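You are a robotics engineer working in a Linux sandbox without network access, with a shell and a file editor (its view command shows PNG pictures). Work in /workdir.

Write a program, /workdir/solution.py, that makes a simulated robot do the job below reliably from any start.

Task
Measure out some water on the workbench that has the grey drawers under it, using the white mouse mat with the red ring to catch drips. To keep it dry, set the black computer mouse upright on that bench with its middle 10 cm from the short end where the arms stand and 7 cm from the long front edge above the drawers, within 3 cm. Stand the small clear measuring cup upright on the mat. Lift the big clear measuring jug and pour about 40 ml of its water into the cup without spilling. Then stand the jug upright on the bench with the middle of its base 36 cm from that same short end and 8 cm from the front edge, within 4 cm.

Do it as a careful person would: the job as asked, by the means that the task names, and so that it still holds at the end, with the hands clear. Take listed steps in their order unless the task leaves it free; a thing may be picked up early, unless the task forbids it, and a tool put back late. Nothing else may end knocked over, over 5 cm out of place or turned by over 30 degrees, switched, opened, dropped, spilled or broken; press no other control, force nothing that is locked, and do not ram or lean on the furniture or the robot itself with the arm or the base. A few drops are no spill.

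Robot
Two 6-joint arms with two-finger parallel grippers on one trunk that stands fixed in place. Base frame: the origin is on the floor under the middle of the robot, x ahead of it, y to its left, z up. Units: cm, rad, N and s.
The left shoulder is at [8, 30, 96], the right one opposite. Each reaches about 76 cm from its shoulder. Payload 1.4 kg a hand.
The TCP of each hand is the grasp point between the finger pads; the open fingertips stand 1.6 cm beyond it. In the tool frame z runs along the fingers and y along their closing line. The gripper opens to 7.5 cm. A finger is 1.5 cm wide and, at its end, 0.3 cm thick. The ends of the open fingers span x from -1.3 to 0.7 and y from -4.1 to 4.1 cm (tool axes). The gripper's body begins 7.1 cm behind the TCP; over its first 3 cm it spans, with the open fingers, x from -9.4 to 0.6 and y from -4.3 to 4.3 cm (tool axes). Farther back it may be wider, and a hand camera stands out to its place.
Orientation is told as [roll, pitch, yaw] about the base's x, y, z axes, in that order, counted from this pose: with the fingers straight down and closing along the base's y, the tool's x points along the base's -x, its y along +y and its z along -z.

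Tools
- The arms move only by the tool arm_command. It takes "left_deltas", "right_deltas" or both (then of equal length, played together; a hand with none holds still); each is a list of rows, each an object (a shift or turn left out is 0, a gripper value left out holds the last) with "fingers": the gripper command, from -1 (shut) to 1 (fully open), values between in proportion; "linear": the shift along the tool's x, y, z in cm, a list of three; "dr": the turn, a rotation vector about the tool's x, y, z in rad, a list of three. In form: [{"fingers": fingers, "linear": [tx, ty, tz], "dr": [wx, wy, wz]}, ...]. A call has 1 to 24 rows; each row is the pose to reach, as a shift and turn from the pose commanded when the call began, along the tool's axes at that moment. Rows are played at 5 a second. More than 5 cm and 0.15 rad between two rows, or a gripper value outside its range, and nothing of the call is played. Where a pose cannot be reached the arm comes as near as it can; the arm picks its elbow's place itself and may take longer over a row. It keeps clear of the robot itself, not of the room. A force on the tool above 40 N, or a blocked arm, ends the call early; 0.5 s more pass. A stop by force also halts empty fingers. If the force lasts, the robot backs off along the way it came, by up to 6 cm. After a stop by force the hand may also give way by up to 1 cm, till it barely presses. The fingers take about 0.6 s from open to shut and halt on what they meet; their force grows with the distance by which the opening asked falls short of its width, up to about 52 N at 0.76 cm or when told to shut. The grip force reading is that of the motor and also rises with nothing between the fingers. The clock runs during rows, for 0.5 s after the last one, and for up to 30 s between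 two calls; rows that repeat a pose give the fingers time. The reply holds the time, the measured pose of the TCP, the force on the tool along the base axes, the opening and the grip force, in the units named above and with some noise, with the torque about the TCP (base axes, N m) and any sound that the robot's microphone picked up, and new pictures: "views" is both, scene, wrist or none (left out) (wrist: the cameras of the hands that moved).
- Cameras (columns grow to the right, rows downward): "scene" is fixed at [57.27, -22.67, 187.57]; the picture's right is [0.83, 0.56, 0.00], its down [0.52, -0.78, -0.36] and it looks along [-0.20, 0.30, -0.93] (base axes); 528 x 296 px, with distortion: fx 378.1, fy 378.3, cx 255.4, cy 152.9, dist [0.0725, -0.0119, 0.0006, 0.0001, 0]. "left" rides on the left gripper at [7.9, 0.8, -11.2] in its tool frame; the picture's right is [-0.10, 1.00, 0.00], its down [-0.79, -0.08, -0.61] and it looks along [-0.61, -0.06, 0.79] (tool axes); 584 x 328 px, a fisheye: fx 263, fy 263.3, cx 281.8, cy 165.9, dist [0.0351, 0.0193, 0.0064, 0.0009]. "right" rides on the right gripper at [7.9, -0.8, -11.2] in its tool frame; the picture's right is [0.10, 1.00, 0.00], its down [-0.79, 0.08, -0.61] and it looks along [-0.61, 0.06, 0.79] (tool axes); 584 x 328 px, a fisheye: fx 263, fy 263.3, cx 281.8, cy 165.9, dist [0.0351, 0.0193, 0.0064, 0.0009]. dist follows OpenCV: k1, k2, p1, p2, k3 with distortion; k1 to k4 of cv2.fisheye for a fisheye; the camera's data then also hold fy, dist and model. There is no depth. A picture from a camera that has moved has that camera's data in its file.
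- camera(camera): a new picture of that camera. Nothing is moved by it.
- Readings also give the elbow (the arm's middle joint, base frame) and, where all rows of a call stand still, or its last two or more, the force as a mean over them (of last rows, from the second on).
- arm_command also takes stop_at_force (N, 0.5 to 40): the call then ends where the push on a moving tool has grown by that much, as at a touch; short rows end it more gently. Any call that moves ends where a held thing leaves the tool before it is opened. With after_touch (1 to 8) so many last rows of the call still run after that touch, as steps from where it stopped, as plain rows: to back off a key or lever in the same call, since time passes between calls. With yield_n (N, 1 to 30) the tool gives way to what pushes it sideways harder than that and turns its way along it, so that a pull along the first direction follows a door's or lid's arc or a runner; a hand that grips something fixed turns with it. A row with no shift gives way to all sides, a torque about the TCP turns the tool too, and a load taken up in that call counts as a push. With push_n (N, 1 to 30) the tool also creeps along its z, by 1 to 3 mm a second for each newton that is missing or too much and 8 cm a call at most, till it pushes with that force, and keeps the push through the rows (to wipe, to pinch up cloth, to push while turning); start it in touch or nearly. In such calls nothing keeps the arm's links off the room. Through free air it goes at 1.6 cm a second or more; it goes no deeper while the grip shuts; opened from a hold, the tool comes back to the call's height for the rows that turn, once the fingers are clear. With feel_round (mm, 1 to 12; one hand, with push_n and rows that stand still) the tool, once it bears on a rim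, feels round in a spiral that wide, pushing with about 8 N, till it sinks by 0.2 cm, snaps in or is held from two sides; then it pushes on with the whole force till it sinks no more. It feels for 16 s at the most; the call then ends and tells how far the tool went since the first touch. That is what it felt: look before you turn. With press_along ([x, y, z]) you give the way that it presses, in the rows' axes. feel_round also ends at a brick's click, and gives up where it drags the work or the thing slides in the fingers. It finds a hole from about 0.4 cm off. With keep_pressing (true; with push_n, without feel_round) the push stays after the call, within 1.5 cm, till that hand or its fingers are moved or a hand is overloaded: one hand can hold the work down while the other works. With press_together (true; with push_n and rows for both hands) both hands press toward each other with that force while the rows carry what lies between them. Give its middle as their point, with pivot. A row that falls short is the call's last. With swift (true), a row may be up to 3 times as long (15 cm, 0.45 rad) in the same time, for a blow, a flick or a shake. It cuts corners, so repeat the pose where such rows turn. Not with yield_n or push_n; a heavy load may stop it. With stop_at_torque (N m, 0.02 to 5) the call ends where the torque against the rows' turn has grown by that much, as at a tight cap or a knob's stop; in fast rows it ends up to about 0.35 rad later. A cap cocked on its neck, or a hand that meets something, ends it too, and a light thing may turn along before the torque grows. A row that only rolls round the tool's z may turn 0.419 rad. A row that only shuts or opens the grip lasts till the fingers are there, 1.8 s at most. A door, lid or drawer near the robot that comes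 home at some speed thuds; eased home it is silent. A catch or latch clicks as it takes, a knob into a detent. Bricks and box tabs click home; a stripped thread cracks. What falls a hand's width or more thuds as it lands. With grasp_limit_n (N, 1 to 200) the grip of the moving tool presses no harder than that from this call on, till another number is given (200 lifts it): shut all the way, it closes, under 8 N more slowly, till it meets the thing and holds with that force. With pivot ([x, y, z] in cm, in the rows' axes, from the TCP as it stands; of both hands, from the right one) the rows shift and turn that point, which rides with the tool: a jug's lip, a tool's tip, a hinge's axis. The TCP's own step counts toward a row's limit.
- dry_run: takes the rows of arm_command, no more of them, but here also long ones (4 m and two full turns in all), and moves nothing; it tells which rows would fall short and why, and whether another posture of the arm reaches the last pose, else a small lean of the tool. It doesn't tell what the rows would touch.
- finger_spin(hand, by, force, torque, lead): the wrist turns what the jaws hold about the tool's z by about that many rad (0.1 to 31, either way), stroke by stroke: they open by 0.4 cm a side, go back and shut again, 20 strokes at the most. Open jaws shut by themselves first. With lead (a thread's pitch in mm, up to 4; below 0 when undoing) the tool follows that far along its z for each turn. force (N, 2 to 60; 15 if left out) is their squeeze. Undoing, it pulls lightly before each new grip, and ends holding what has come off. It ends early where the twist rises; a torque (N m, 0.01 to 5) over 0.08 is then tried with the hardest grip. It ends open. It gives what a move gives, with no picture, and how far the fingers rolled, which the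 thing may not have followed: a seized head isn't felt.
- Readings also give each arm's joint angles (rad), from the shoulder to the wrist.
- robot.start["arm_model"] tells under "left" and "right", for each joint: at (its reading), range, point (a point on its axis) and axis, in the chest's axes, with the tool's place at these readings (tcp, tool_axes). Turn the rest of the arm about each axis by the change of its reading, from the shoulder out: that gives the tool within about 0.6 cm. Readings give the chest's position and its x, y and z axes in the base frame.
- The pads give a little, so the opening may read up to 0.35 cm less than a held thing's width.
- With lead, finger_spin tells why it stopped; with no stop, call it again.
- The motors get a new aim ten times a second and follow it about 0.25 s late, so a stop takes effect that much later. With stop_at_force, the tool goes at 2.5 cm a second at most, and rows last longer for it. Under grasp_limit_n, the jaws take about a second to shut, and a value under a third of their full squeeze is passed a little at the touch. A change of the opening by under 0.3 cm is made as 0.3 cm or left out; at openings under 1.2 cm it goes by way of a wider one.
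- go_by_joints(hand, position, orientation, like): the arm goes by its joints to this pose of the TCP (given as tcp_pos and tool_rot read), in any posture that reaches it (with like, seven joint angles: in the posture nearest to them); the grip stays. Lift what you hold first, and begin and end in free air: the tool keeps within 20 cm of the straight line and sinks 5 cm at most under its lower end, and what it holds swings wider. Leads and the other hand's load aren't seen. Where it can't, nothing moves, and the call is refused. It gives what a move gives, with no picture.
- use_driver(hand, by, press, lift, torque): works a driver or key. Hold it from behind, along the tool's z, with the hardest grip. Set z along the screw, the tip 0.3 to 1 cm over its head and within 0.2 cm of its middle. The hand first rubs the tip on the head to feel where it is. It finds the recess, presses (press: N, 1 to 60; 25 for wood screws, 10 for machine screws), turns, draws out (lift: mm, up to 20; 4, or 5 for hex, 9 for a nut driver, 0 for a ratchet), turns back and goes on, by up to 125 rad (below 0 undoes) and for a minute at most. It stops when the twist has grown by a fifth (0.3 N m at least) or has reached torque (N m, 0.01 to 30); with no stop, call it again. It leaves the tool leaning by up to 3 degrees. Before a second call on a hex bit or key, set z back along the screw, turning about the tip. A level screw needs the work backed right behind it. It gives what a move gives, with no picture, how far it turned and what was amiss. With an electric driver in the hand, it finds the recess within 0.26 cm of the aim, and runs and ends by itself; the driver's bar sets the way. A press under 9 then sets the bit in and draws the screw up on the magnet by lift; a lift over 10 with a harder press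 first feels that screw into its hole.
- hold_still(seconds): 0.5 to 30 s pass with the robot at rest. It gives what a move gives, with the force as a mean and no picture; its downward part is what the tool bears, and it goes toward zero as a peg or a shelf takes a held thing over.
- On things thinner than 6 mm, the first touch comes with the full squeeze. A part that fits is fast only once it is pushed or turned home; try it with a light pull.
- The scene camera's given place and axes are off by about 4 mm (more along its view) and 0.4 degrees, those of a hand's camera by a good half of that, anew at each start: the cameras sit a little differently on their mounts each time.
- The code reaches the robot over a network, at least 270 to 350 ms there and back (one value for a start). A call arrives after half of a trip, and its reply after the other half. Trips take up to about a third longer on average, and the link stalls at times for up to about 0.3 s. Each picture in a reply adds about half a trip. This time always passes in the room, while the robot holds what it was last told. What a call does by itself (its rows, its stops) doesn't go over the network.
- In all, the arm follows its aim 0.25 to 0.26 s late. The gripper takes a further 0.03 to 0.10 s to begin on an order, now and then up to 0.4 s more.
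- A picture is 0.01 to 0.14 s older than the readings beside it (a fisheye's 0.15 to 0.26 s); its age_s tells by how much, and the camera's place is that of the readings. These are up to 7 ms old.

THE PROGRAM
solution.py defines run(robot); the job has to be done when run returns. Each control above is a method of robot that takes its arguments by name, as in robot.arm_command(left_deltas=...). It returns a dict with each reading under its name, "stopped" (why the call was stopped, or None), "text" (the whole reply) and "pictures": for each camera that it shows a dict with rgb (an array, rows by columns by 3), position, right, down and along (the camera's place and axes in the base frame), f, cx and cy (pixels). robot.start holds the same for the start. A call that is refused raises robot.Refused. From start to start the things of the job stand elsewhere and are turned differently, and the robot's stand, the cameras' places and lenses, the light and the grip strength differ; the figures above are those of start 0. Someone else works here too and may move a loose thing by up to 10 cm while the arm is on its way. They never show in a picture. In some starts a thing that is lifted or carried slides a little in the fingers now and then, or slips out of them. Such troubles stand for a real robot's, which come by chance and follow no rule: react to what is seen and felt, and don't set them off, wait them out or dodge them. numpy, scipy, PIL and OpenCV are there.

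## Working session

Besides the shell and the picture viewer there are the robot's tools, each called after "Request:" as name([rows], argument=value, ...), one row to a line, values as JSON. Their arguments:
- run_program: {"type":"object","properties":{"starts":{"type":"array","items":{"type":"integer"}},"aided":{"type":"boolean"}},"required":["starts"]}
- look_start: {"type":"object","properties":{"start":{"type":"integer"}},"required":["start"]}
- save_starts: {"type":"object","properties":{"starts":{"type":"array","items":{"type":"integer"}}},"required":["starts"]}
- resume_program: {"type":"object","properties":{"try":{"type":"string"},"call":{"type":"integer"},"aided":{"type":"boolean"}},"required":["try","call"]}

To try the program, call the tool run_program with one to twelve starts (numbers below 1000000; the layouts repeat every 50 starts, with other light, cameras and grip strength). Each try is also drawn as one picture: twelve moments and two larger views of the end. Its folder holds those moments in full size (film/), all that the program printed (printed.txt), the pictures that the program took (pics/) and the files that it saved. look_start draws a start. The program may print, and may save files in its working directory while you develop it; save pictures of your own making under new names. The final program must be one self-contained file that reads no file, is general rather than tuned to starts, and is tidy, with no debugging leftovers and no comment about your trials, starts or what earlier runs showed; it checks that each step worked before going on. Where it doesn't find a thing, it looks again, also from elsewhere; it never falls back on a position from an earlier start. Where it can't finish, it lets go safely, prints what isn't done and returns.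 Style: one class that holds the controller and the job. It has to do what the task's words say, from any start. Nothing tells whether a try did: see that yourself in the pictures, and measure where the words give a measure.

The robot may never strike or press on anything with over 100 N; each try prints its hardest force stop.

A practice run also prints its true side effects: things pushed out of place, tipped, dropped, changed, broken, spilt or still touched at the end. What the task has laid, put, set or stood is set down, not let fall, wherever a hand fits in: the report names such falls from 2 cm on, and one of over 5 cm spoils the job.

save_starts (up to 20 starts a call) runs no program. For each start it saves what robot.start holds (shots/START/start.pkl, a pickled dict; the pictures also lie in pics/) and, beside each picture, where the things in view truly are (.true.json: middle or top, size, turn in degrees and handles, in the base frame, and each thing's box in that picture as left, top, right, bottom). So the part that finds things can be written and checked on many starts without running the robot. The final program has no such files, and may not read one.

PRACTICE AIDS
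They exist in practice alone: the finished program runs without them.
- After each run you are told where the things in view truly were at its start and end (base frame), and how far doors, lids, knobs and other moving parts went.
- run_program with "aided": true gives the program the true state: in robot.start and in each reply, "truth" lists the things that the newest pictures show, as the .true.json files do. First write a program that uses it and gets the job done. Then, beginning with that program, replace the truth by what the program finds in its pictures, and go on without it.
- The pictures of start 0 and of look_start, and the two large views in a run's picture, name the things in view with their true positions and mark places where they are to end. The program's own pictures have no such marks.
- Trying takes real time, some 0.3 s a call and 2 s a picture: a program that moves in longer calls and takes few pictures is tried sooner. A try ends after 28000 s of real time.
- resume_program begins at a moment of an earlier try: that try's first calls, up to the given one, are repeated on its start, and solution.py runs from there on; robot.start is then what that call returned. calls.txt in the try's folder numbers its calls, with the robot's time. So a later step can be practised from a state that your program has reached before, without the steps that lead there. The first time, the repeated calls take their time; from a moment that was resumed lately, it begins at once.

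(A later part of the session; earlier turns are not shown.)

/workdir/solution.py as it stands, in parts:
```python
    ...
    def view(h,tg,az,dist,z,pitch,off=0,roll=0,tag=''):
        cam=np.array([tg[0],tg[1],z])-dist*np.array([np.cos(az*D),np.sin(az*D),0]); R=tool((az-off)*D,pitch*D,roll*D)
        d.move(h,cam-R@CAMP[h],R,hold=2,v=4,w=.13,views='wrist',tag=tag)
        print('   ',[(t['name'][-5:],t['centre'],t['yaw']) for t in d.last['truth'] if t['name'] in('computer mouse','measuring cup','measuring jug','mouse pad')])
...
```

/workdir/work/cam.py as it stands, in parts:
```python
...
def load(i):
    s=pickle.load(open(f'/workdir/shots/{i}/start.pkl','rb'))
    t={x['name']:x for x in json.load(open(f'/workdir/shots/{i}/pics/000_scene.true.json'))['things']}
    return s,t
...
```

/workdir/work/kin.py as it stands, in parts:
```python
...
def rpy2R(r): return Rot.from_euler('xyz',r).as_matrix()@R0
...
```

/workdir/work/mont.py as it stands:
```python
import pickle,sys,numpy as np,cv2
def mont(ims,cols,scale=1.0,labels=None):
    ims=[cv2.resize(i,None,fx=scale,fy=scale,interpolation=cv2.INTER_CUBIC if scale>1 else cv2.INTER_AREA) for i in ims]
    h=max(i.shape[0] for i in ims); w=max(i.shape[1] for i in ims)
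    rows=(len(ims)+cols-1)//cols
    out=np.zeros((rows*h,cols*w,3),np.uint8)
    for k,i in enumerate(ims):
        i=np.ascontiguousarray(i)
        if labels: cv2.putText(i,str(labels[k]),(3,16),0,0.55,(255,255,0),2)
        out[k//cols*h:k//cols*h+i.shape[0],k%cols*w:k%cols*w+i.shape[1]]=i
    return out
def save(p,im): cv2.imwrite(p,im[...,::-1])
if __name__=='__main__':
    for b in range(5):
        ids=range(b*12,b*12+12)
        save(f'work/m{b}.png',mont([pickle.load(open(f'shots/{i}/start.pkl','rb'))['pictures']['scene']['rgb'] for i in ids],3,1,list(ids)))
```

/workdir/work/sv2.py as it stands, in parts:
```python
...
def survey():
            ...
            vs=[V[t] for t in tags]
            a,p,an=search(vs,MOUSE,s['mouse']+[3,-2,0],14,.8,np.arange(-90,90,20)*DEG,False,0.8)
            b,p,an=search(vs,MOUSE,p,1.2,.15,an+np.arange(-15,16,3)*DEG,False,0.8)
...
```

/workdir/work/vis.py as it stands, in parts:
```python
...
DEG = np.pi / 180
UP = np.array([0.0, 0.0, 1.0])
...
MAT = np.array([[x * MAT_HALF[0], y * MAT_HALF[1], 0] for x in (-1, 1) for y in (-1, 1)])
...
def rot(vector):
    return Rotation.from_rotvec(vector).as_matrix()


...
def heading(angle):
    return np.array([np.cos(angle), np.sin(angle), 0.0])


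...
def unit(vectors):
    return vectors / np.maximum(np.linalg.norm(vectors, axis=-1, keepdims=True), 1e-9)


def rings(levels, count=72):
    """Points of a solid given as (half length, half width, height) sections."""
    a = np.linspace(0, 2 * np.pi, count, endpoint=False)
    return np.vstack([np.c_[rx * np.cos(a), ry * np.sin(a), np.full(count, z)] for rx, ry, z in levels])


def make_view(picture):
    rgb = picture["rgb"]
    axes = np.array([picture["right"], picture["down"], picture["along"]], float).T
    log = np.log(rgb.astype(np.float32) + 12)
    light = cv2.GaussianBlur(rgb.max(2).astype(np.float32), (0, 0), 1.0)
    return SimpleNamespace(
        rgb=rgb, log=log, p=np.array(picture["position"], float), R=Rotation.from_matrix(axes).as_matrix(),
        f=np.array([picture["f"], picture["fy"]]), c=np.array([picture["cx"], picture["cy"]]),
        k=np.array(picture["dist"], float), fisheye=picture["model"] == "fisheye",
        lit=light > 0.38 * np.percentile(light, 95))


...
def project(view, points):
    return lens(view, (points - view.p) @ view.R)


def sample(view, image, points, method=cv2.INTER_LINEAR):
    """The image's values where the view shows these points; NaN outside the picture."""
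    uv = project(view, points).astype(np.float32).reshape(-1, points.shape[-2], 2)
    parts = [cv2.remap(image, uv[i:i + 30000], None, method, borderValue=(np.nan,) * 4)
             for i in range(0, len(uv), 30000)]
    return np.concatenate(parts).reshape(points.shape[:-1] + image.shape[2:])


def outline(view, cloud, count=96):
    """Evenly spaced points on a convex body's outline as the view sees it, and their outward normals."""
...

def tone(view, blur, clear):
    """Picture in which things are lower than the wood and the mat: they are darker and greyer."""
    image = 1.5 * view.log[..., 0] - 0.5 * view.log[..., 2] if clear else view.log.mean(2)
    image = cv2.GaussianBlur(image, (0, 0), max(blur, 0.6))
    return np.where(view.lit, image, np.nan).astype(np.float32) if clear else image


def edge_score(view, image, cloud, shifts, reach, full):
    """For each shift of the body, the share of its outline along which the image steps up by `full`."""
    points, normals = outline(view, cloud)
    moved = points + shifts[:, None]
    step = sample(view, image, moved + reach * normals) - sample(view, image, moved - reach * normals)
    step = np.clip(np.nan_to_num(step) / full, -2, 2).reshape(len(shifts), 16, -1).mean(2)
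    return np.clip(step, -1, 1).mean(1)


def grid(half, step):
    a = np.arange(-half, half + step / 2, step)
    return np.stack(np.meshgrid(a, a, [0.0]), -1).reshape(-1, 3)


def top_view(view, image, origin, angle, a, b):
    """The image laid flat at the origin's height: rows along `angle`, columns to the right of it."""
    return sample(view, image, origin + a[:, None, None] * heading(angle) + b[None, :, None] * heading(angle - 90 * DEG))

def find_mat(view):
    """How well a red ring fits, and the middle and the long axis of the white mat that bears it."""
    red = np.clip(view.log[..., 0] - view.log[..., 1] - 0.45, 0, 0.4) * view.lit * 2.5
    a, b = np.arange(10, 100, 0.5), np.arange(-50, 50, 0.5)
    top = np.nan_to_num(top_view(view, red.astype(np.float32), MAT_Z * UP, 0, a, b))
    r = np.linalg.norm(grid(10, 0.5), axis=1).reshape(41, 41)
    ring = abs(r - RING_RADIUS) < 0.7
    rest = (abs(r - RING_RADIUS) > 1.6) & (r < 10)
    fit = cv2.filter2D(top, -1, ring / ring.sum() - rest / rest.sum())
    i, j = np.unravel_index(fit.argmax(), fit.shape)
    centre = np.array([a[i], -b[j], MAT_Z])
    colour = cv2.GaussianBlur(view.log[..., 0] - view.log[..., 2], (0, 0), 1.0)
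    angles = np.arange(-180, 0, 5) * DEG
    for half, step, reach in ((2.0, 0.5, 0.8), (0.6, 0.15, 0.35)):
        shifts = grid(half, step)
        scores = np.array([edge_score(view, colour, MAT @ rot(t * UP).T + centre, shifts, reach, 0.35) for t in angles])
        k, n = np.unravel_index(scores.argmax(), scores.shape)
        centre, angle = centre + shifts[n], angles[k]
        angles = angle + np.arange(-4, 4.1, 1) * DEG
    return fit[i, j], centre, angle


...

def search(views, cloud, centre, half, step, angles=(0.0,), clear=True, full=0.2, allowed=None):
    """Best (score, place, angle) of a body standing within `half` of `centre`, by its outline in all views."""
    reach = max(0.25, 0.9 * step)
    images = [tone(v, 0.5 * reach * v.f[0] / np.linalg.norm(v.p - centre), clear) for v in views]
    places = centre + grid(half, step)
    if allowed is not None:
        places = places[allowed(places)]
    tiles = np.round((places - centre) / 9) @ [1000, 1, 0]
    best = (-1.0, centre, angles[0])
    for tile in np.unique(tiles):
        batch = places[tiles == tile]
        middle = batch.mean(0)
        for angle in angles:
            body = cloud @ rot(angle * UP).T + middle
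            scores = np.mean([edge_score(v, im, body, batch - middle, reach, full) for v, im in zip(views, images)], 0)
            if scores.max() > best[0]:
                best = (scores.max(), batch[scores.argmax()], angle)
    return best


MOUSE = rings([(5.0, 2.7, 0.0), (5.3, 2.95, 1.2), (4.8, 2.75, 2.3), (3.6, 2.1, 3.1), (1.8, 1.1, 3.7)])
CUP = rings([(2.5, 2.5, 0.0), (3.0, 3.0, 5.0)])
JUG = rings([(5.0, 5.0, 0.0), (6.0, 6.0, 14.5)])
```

View /workdir/work/a.png

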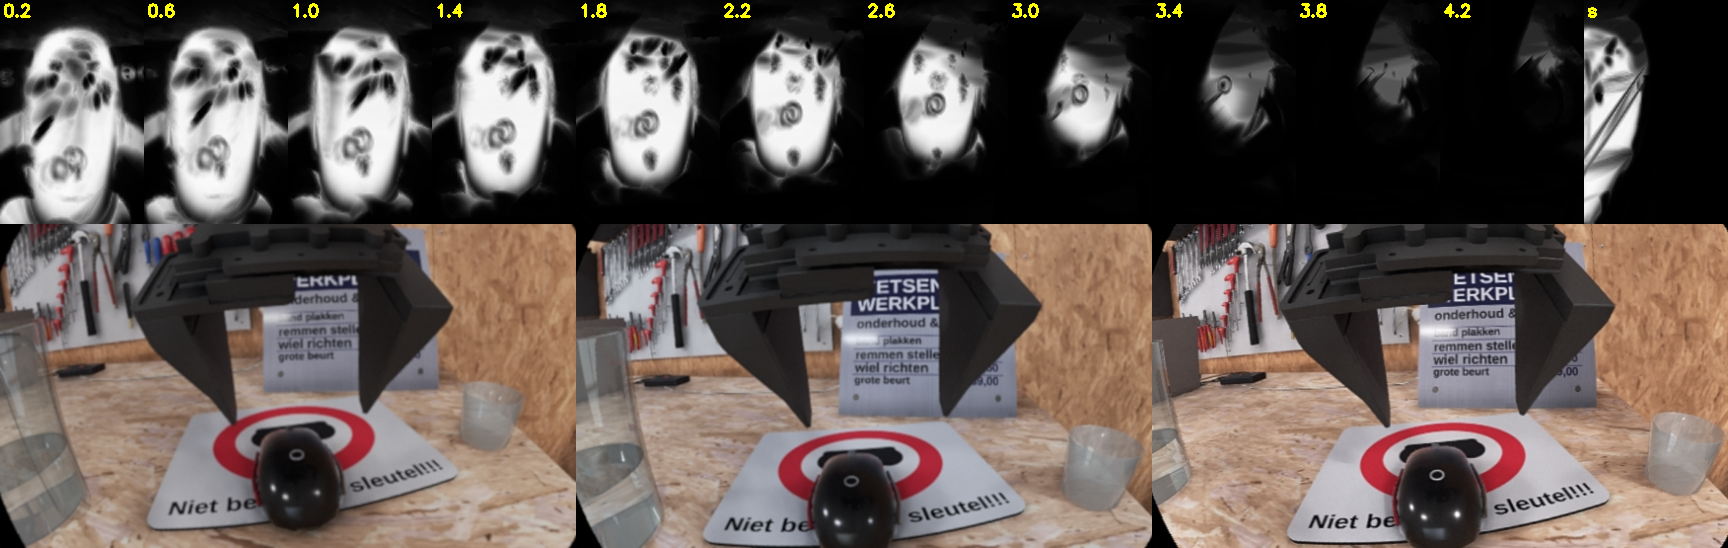

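```bash
cd /workdir/work; python - <<'E'
s=open('vis.py').read()
a=s.index('def rings');b=s.index('def make_view')
s=s[:a]+'''def rings(sections, power=2.0, count=72):
    """Points of a solid given as (half length, half width, height) sections, ellipses or fuller."""
    a = np.linspace(0, 2 * np.pi, count, endpoint=False)
    x, y = (np.sign(c) * abs(c) ** (2 / power) for c in (np.cos(a), np.sin(a)))
    return np.vstack([np.c_[rx * x, ry * y, np.full(count, z)] for rx, ry, z in sections])


'''+s[b:]
a=s.index('def tone');b=s.index('def grid')
s=s[:a]+'''def tone(view, blur, clear):
    """Image that steps up by about 1 from a thing to its background.

    Clear things are darker and greyer than the wood and the mat; the other kind is black."""
    if clear:
        image = (view.log.mean(2) + np.minimum(view.log[..., 0] - view.log[..., 2], view.warmest)) / 0.2
        return np.where(view.lit, cv2.GaussianBlur(image, (0, 0), max(blur, 0.6)), np.nan).astype(np.float32)
    light = view.log.max(2)
    return cv2.GaussianBlur(np.clip((light - np.percentile(light, 90) + 1.15) / 0.6, 0, 1), (0, 0), max(blur, 0.6))


def edge_score(view, image, cloud, shifts, reach, solid=False):
    """For each shift of the body, the share of its outline along which the image steps up outward."""
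    points, normals = outline(view, cloud)
    moved = points + shifts[:, None]
    step = sample(view, image, moved + reach * normals) - sample(view, image, moved - reach * normals)
    step = np.clip(np.nan_to_num(step), -2, 2).reshape(len(shifts), 16, -1).mean(2)
    score = np.clip(step, -1, 1).mean(1)
    if solid:
        score -= np.nan_to_num(sample(view, image, moved - 0.35 * (points - points.mean(0)))).mean(1)
    return score


'''+s[b:]
s=s.replace("edge_score(view, colour, MAT @ rot(t * UP).T + centre, shifts, reach, 0.35)","edge_score(view, colour, MAT @ rot(t * UP).T + centre, shifts, reach)")
s=s.replace("colour = cv2.GaussianBlur(view.log[..., 0] - view.log[..., 2], (0, 0), 1.0)","colour = cv2.GaussianBlur(view.log[..., 0] - view.log[..., 2], (0, 0), 1.0) / 0.35")
s=s.replace("clear=True, full=0.2, allowed","clear=True, allowed").replace("batch - middle, reach, full)","batch - middle, reach, not clear)")
s=s.replace("        lit=light >","        warmest=float(np.percentile((log[..., 0] - log[..., 2])[light > np.percentile(light, 60)], 85)),\n        lit=light >")
s=s.replace("MOUSE = rings([(5.0, 2.7, 0.0), (5.3, 2.95, 1.2), (4.8, 2.75, 2.3), (3.6, 2.1, 3.1), (1.8, 1.1, 3.7)])","MOUSE = rings([(5.0, 2.7, 0.0), (5.2, 2.9, 1.1), (4.5, 2.8, 1.9), (3.5, 2.3, 2.7), (2.4, 1.6, 3.3), (1.0, 0.7, 3.7)], 2.5)")
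s+='''

def jug_radius(height):
    return 5.0 + height / 14.5


def water_disc(level):
    return rings([(jug_radius(level) - 0.15, jug_radius(level) - 0.15, level)])


def handle_scores(view, axis, angles):
    """For each direction of the jug's handle, how clearly the view shows the two sides of its bar there."""
    bars = axis + HANDLE_REACH * np.stack([np.cos(angles), np.sin(angles), 0 * angles], 1)
    across = unit(np.cross(bars - view.p, UP))
    radial = (across * unit(bars - axis)).sum(1)
    half = np.hypot(0.68 * radial, 1.1 * np.sqrt(1 - radial ** 2))[:, None]
    image = tone(view, 0.6, True)
    heights = np.linspace(3.6, 11.6, 48)[:, None] * UP

    def column(offset):
        return sample(view, image, (bars + offset * across)[:, None] + heights)

    sides = [np.clip(np.nan_to_num(column(s * (half + 0.2)) - column(s * (half - 0.17))), -0.6, 0.6).mean(1)
             for s in (-1, 1)]
    beside = abs(((bars - axis) * across).sum(1)) > 7.0
    return np.where(beside, np.minimum(*sides) + 0.25 * (sides[0] + sides[1]), 0)


HANDLE_REACH = 9.5
'''
open('vis.py','w').write(s)
s=open('sv2.py').read()
s=s.replace(",False,0.8)",",False)")
open('sv2.py','w').write(s)
E
rm sv2.pkl; python sv2.py | tail -24
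cat > tv4.py <<'E'
from sv2 import *; from mont import *
SV=survey(); ims=[]
for k,s in SV.items():
    V=s['V']; t0=time.time(); line=f'{k:2d} '
    onb=lambda P,m=4:((P-s['corner'])@heading(s['ang'])>m)&((P-s['corner'])@heading(s['ang']-90*DEG)>m)&((P-s['corner'])@heading(s['ang']-90*DEG)<45)
    for tags in (['scene'],['scene','m1']):
        a,p,_=search([V[t] for t in tags],water_disc(5),np.array([58,15,92.]),25,.6,allowed=onb)
        line+=f"{a:.2f} {(p-s['jug'])[:2]} |"
    vs=[V[t] for t in ('j1','j2','j3','j4')]
    a,p,_=search(vs,JUG,s['jug']+[1,1,0],4,.5)
    b,p,_=search(vs,JUG,p,.8,.1)
    lv=np.arange(2,10,.1); sc=[search(vs,water_disc(l),p,.0,.1)[0] for l in lv]; l=lv[np.argmax(sc)]
    c,p2,_=search(vs,water_disc(l),p,.8,.1)
    line+=f"{a:.2f} {b:.2f} {(p-s['jug'])[:2]} lv {l:.1f} {max(sc):.2f} {c:.2f} {(p2-s['jug'])[:2]}"
    an=np.arange(-180,180,1.)*DEG; H=np.array([handle_scores(v,p2,an) for v in vs]); h=H.mean(0); i=h.argmax()
    line+=f" yaw err {(an[i]-s['hyaw'])/DEG:.0f} {h[i]:.2f} 2nd {h[abs(an-an[i])>.35].max():.2f} {H[:,i]}"
    print(line,round(time.time()-t0,1))
    im=np.zeros((200,720,3),np.uint8)
    for x,col in zip(list(H)+[h],[(255,0,0),(0,255,0),(80,80,255),(255,255,0),(255,255,255)]): cv2.polylines(im,[np.c_[np.arange(360)*2,160-x*200].astype(np.int32)],False,col)
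    x=int((s['hyaw']/DEG+180)*2); im[:,x]=128; ims.append(im)
save('a.png',mont(ims,2))
E
python tv4.py
```

```text
 1 0.60 0.38 [-0.09 -0.05] -24 |0.63 0.38 [-0.2   0.07] -24 |0.73 0.48 [-0.47  0.26] -21 | 1.2
   cup 0.80 0.63 [0. 0.] |0.72 0.62 [0. 0.] |0.69 0.62 [ 0.  -0.1] |0.62 0.54 [15.1 -6. ] |0.55 0.34 [ 4.1 15.7] | 0.4
12 0.57 0.36 [-0.27 -0.14] -24 |0.64 0.39 [-0.47 -0.07] -24 |0.72 0.44 [-1.01 -0.01] -24 | 1.2
   cup 0.81 0.62 [-0.3  -0.05] |0.75 0.67 [-0.2  -0.05] |0.75 0.73 [-0.2  -0.05] |0.68 0.62 [-0.1  -0.05] |0.65 0.39 [4.9  8.45] | 0.4
13 0.59 0.36 [-0.02  0.16] -24 |0.63 0.40 [-0.23  0.22] -21 |0.58 0.43 [-0.76 -0.05] -27 | 1.2
   cup 0.77 0.71 [16.75 -8.  ] |0.48 0.41 [16.75 -8.  ] |0.61 0.57 [-0.15  0.3 ] |0.74 0.70 [-0.05  0.1 ] |0.53 0.44 [17.15 -4.9 ] | 0.4
17 0.57 0.36 [-0.34 -0.  ] -24 |0.64 0.40 [-0.54  0.06] -27 |0.49 0.41 [-0.96  0.02] -27 | 1.2
   cup 0.89 0.63 [-0.4   0.15] |0.65 0.54 [-0.4   0.15] |0.50 0.46 [-0.6   0.05] |0.68 0.72 [-0.3   0.05] |0.55 0.33 [10.1  12.55] | 0.4
22 0.57 0.35 [-0.34 -0.  ] -27 |0.62 0.37 [-0.54  0.06] -24 |0.47 0.42 [-1.1  -0.05] -27 | 1.2
   cup 0.70 0.49 [-0.05  0.25] |0.66 0.57 [-0.15  0.25] |0.67 0.67 [-0.25  0.05] |0.72 0.75 [-0.35 -0.05] |0.57 0.37 [ 7.85 12.65] | 0.4
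27 0.58 0.38 [-0.47 -0.07] -24 |0.64 0.39 [-0.54  0.06] -24 |0.71 0.45 [-0.61  0.2 ] -21 | 1.2
   cup 0.77 0.56 [-0.35  0.05] |0.70 0.58 [-0.25  0.05] |0.64 0.61 [-0.15 -0.05] |0.60 0.52 [-0.25  0.05] |0.64 0.40 [4.95 9.65] | 0.4
 3 0.55 0.34 [-0.36  0.15] -24 |0.59 0.38 [-0.47  0.26] -21 |0.48 0.39 [-0.96  0.02] -27 | 1.2
   cup 0.66 0.54 [26.1 10.8] |0.51 0.42 [-0.1  0.1] |0.61 0.59 [0.  0.2] |0.67 0.66 [-0.1  0.1] |0.70 0.63 [-0.2  0. ] | 0.4
39 0.54 0.39 [-0.27 -0.14] -24 |0.61 0.37 [-0.34 -0.  ] -24 |0.53 0.42 [-0.35 -0.52] -36 | 1.2
   cup 0.64 0.48 [-0.1 -0.2] |0.56 0.50 [-0.2 -0.2] |0.60 0.53 [-0.2 -0.2] |0.61 0.53 [ 18.3 -14.4] |0.60 0.48 [ 18.4 -13.3] | 0.4
 4 0.56 0.37 [-0.34 -0.  ] -27 |0.61 0.37 [-0.4   0.13] -21 |0.46 0.41 [-0.94 -0.14] -27 | 1.2
   cup 0.73 0.55 [15.7 -4.1] |0.47 0.36 [11.4 -4.4] |0.56 0.61 [0. 0.] |0.67 0.65 [0.2 0. ] |0.68 0.75 [ 0.  -0.1] | 0.4
 5 0.55 0.30 [-0.13 -0.07] -27 |0.64 0.37 [-0.34 -0.  ] -27 |0.75 0.46 [-0.61  0.2 ] -21 | 1.2
   cup 0.79 0.44 [-0.2  0.1] |0.70 0.55 [-0.2  0.1] |0.70 0.65 [-0.2  0.1] |0.58 0.51 [ 8. 11.] |0.63 0.38 [ 8.  10.7] | 0.4
 6 0.62 0.37 [-0.16  0.09] -27 |0.64 0.38 [-0.4   0.13] -21 |0.53 0.42 [-1.03 -0.19] -27 | 1.2
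   cup 0.63 0.48 [25.85  9.95] |0.54 0.56 [0.25 0.05] |0.59 0.60 [-0.05 -0.15] |0.71 0.67 [-0.05 -0.05] |0.59 0.44 [5.65 7.75] | 0.4
 7 0.61 0.34 [-0.29  0.02] -27 |0.64 0.38 [-0.54  0.06] -27 |0.53 0.40 [-1.1  -0.05] -27 | 1.2
   cup 0.59 0.43 [14.45 -4.6 ] |0.47 0.43 [0.35 0.5 ] |0.68 0.71 [0.05 0.1 ] |0.64 0.70 [-0.05  0.1 ] |0.67 0.34 [7.75 9.3 ] | 0.4
 1 0.67 [ -7.73 -22.03] |0.71 [0.07 0.17] |0.64 0.65 [0.1 0. ] lv 4.8 0.93 0.93 [0.1 0.1] yaw err -1 0.27 2nd 0.14 [ 0.57  0.38 -0.    0.13] 2.1
12 0.60 [-12.94 -25.96] |0.69 [0.26 0.44] |0.57 0.61 [-0.1  0. ] lv 5.5 0.98 0.98 [-0.2 -0.1] yaw err 2 0.41 2nd 0.13 [0.   0.32 0.73 0.59] 2.1
13 0.88 [-0.16 -0.44] |0.91 [-0.16 -0.44] |0.57 0.56 [ 0.2 -0.1] lv 4.5 0.90 0.90 [0.2 0. ] yaw err 0 0.46 2nd 0.10 [0.74 0.49 0.44 0.16] 2.1
17 0.81 [0.44 0.16] |0.79 [1.04 0.76] |0.51 0.54 [0.4 0.1] lv 5.4 0.93 0.95 [0.3 0. ] yaw err 3 0.48 2nd 0.04 [0.   0.51 0.62 0.79] 2.1
22 0.91 [-0.39  0.22] |0.95 [-0.39  0.22] |0.60 0.60 [ 0.1 -0.1] lv 4.9 0.99 0.99 [0.2 0. ] yaw err 0 0.35 2nd 0.05 [0.   0.4  0.64 0.36] 2.2
27 0.81 [-0.18  0.4 ] |0.78 [0.42 0.4 ] |0.58 0.58 [0.1 0. ] lv 5.4 0.92 0.93 [-0.1  0. ] yaw err 3 0.39 2nd 0.05 [0.   0.33 0.71 0.52] 2.2
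 3 0.91 [-0.73 -0.04] |0.79 [-0.73 -0.04] |0.57 0.55 [ 0.2 -0.1] lv 4.4 0.87 0.87 [ 0.1 -0.1] yaw err 2 0.45 2nd 0.11 [0.   0.6  0.63 0.58] 2.2
39 0.57 [ -8.03 -22.13] |0.75 [-0.23  0.07] |0.59 0.59 [-0.1  0.2] lv 4.7 0.91 0.91 [-0.1  0.1] yaw err -1 0.19 2nd 0.04 [ 0.59  0.39 -0.12 -0.09] 2.2
 4 0.89 [-0.03  0.17] |0.93 [-0.03  0.17] |0.61 0.60 [ 0.1 -0.2] lv 5.2 0.96 0.97 [ 0.  -0.3] yaw err -2 0.29 2nd 0.04 [ 0.75  0.42 -0.09  0.09] 2.1
 5 0.87 [-0.31 -0.23] |0.84 [-0.31 -0.23] |0.62 0.62 [ 0.3 -0.1] lv 4.2 0.84 0.84 [ 0.3 -0.1] yaw err -3 0.33 2nd 0.05 [ 0.61  0.49  0.22 -0.01] 2.2
 6 0.89 [-0.09  0.14] |0.94 [-0.09  0.14] |0.59 0.62 [ 0.  -0.1] lv 5.3 0.98 0.99 [-0.2  0. ] yaw err 1 0.40 2nd 0.08 [0.   0.45 0.66 0.51] 2.2
 7 0.78 [0.22 0.17] |0.87 [0.22 0.17] |0.58 0.59 [0.1 0. ] lv 5.4 0.93 0.94 [-0.1 -0.1] yaw err -3 0.27 2nd 0.04 [ 0.8   0.28  0.09 -0.1 ] 2.2
```

View /workdir/work/a.png

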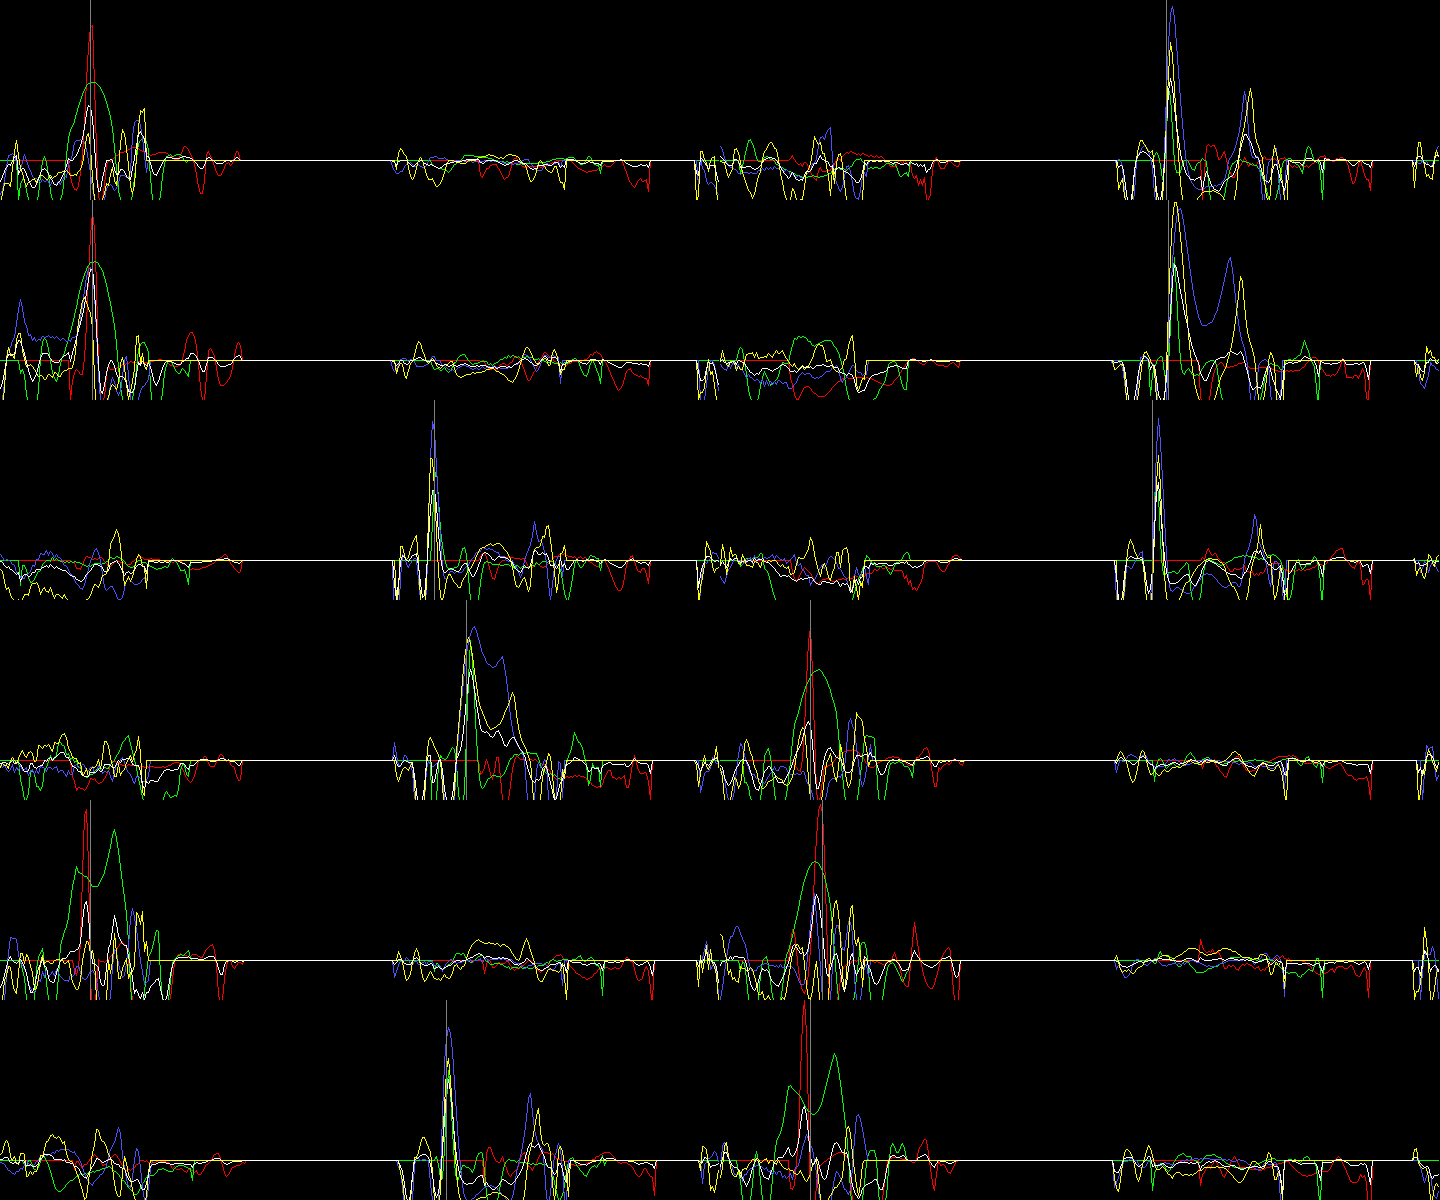

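```bash
cd /workdir/work
python - <<'E'
import pickle
from mont import *
L8=pickle.load(open(f'/workdir/runs/008_start0/log.pkl','rb'));L9=pickle.load(open(f'/workdir/runs/009_start0/log.pkl','rb'))
g=lambda L,k:L[k][2]['pictures']['right']['rgb'][::-1,::-1]
ims=[]
ref=np.log(g(L8,16).astype(np.float32)+12)
crop=lambda i:i[205:290,180:270]
ks=(16,22,24,26,28,30,32)
for k in ks: ims.append(crop(g(L8,k)))
for k in ks:
    d=cv2.GaussianBlur(np.log(g(L8,k).astype(np.float32)+12)-ref,(0,0),.7); ims.append(crop(np.clip(128+d*500,0,255).astype(np.uint8)))
a=mont(ims,7,3)
from vis import *
P=[(t,r['pictures']['right']) for t,c,r in L9 if 'right' in r.get('pictures',{})]
ims=[]
for t,p in P:
    v=make_view(p); u=project(v,np.array([51.6,-.1,94.5])); print(t,v.p)
    ims.append(cv2.getRectSubPix(v.rgb,(126,126),tuple(u))[::-1,::-1])
b=mont(ims[:5],5,3)
save('a.png',np.vstack([a,cv2.resize(b,(a.shape[1],b.shape[0]))]))
E
```

```text
back [ 37.32 -20.35  99.82]
back [ 37.33 -20.34  99.82]
away [ 37.33 -20.32  99.84]
55 22 97 65 [ 39.2  -17.98  97.41]
55 16 96 80 [ 42.71 -13.2   96.5 ]
55 12 96 85 [44.72 -9.99 96.11]
55 16 99 70 [ 42.55 -12.91  98.61]
55 16 103 50 [ 42.44 -13.18 103.34]
55 20 103 35 [ 40.41 -16.1  103.38]
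55 20 99 50 [ 40.5  -16.1   98.88]
55 20 94.8 85 [ 40.55 -16.14  94.75]
```

View /workdir/work/a.png

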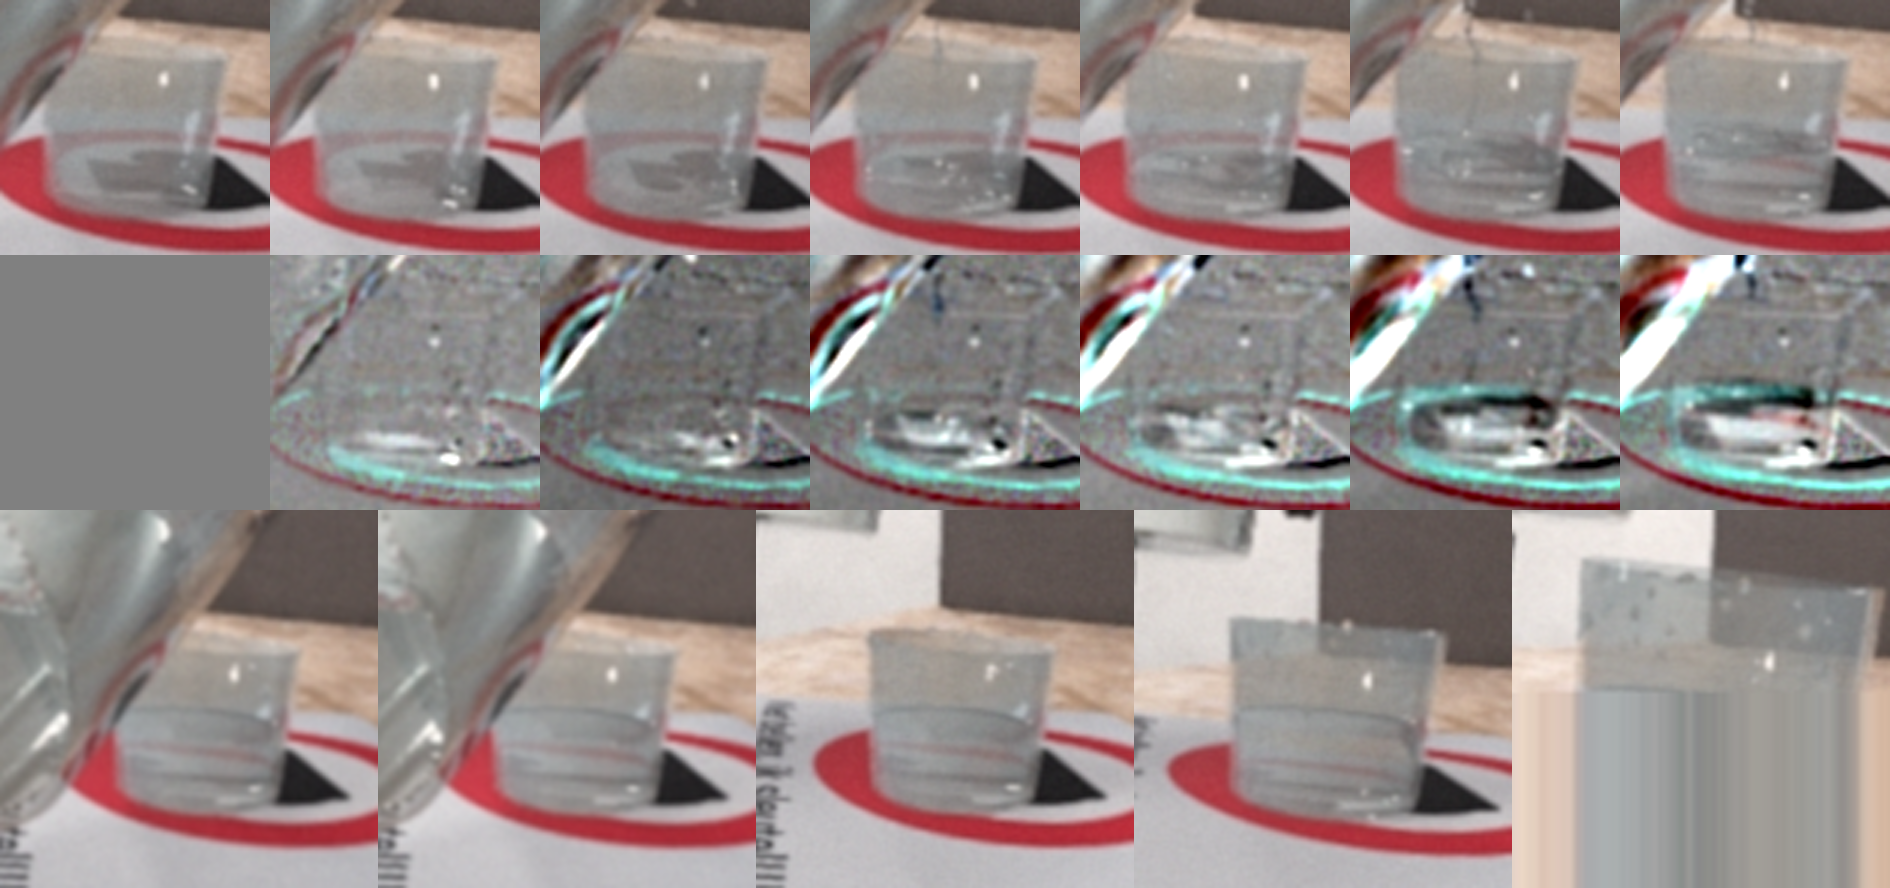

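```bash
cd /workdir/work; python - <<'E'
import pickle
from mont import *
from vis import *
from kin import rpy2R
L7=pickle.load(open(f'/workdir/runs/007_start0/log.pkl','rb'))
ims=[]
for k in (4,5,7):
    r=L7[k][2]; v=make_view(r['pictures']['left']); p=np.array(r['right_tcp_pos']);R=rpy2R(r['right_tool_rot'])
    print((v.p-p)@R)
    z=np.arange(6,-20,-.045); x=np.arange(-13,12,.045)
    P=p+x[:,None,None]*R[:,0]+z[None,:,None]*R[:,2]
    im=np.nan_to_num(sample(v,(v.rgb/255.).astype(np.float32)**.6*255,P,cv2.INTER_CUBIC)).clip(0,255).astype(np.uint8)
    for i in range(-12,12):
        for j in range(-19,6): cv2.circle(im,(int((6-j)/.045),int((i+13)/.045)),2 if i==0 or j==0 else 1,(0,255,0),-1)
    ims.append(im)
save('a.png',mont(ims,3))
E
```

```text
[-4.80579389 21.66631857  3.86050317]
[-4.3116302  22.20995252 -1.50703485]
[-6.79807971 22.15947537 -1.84571489]
```

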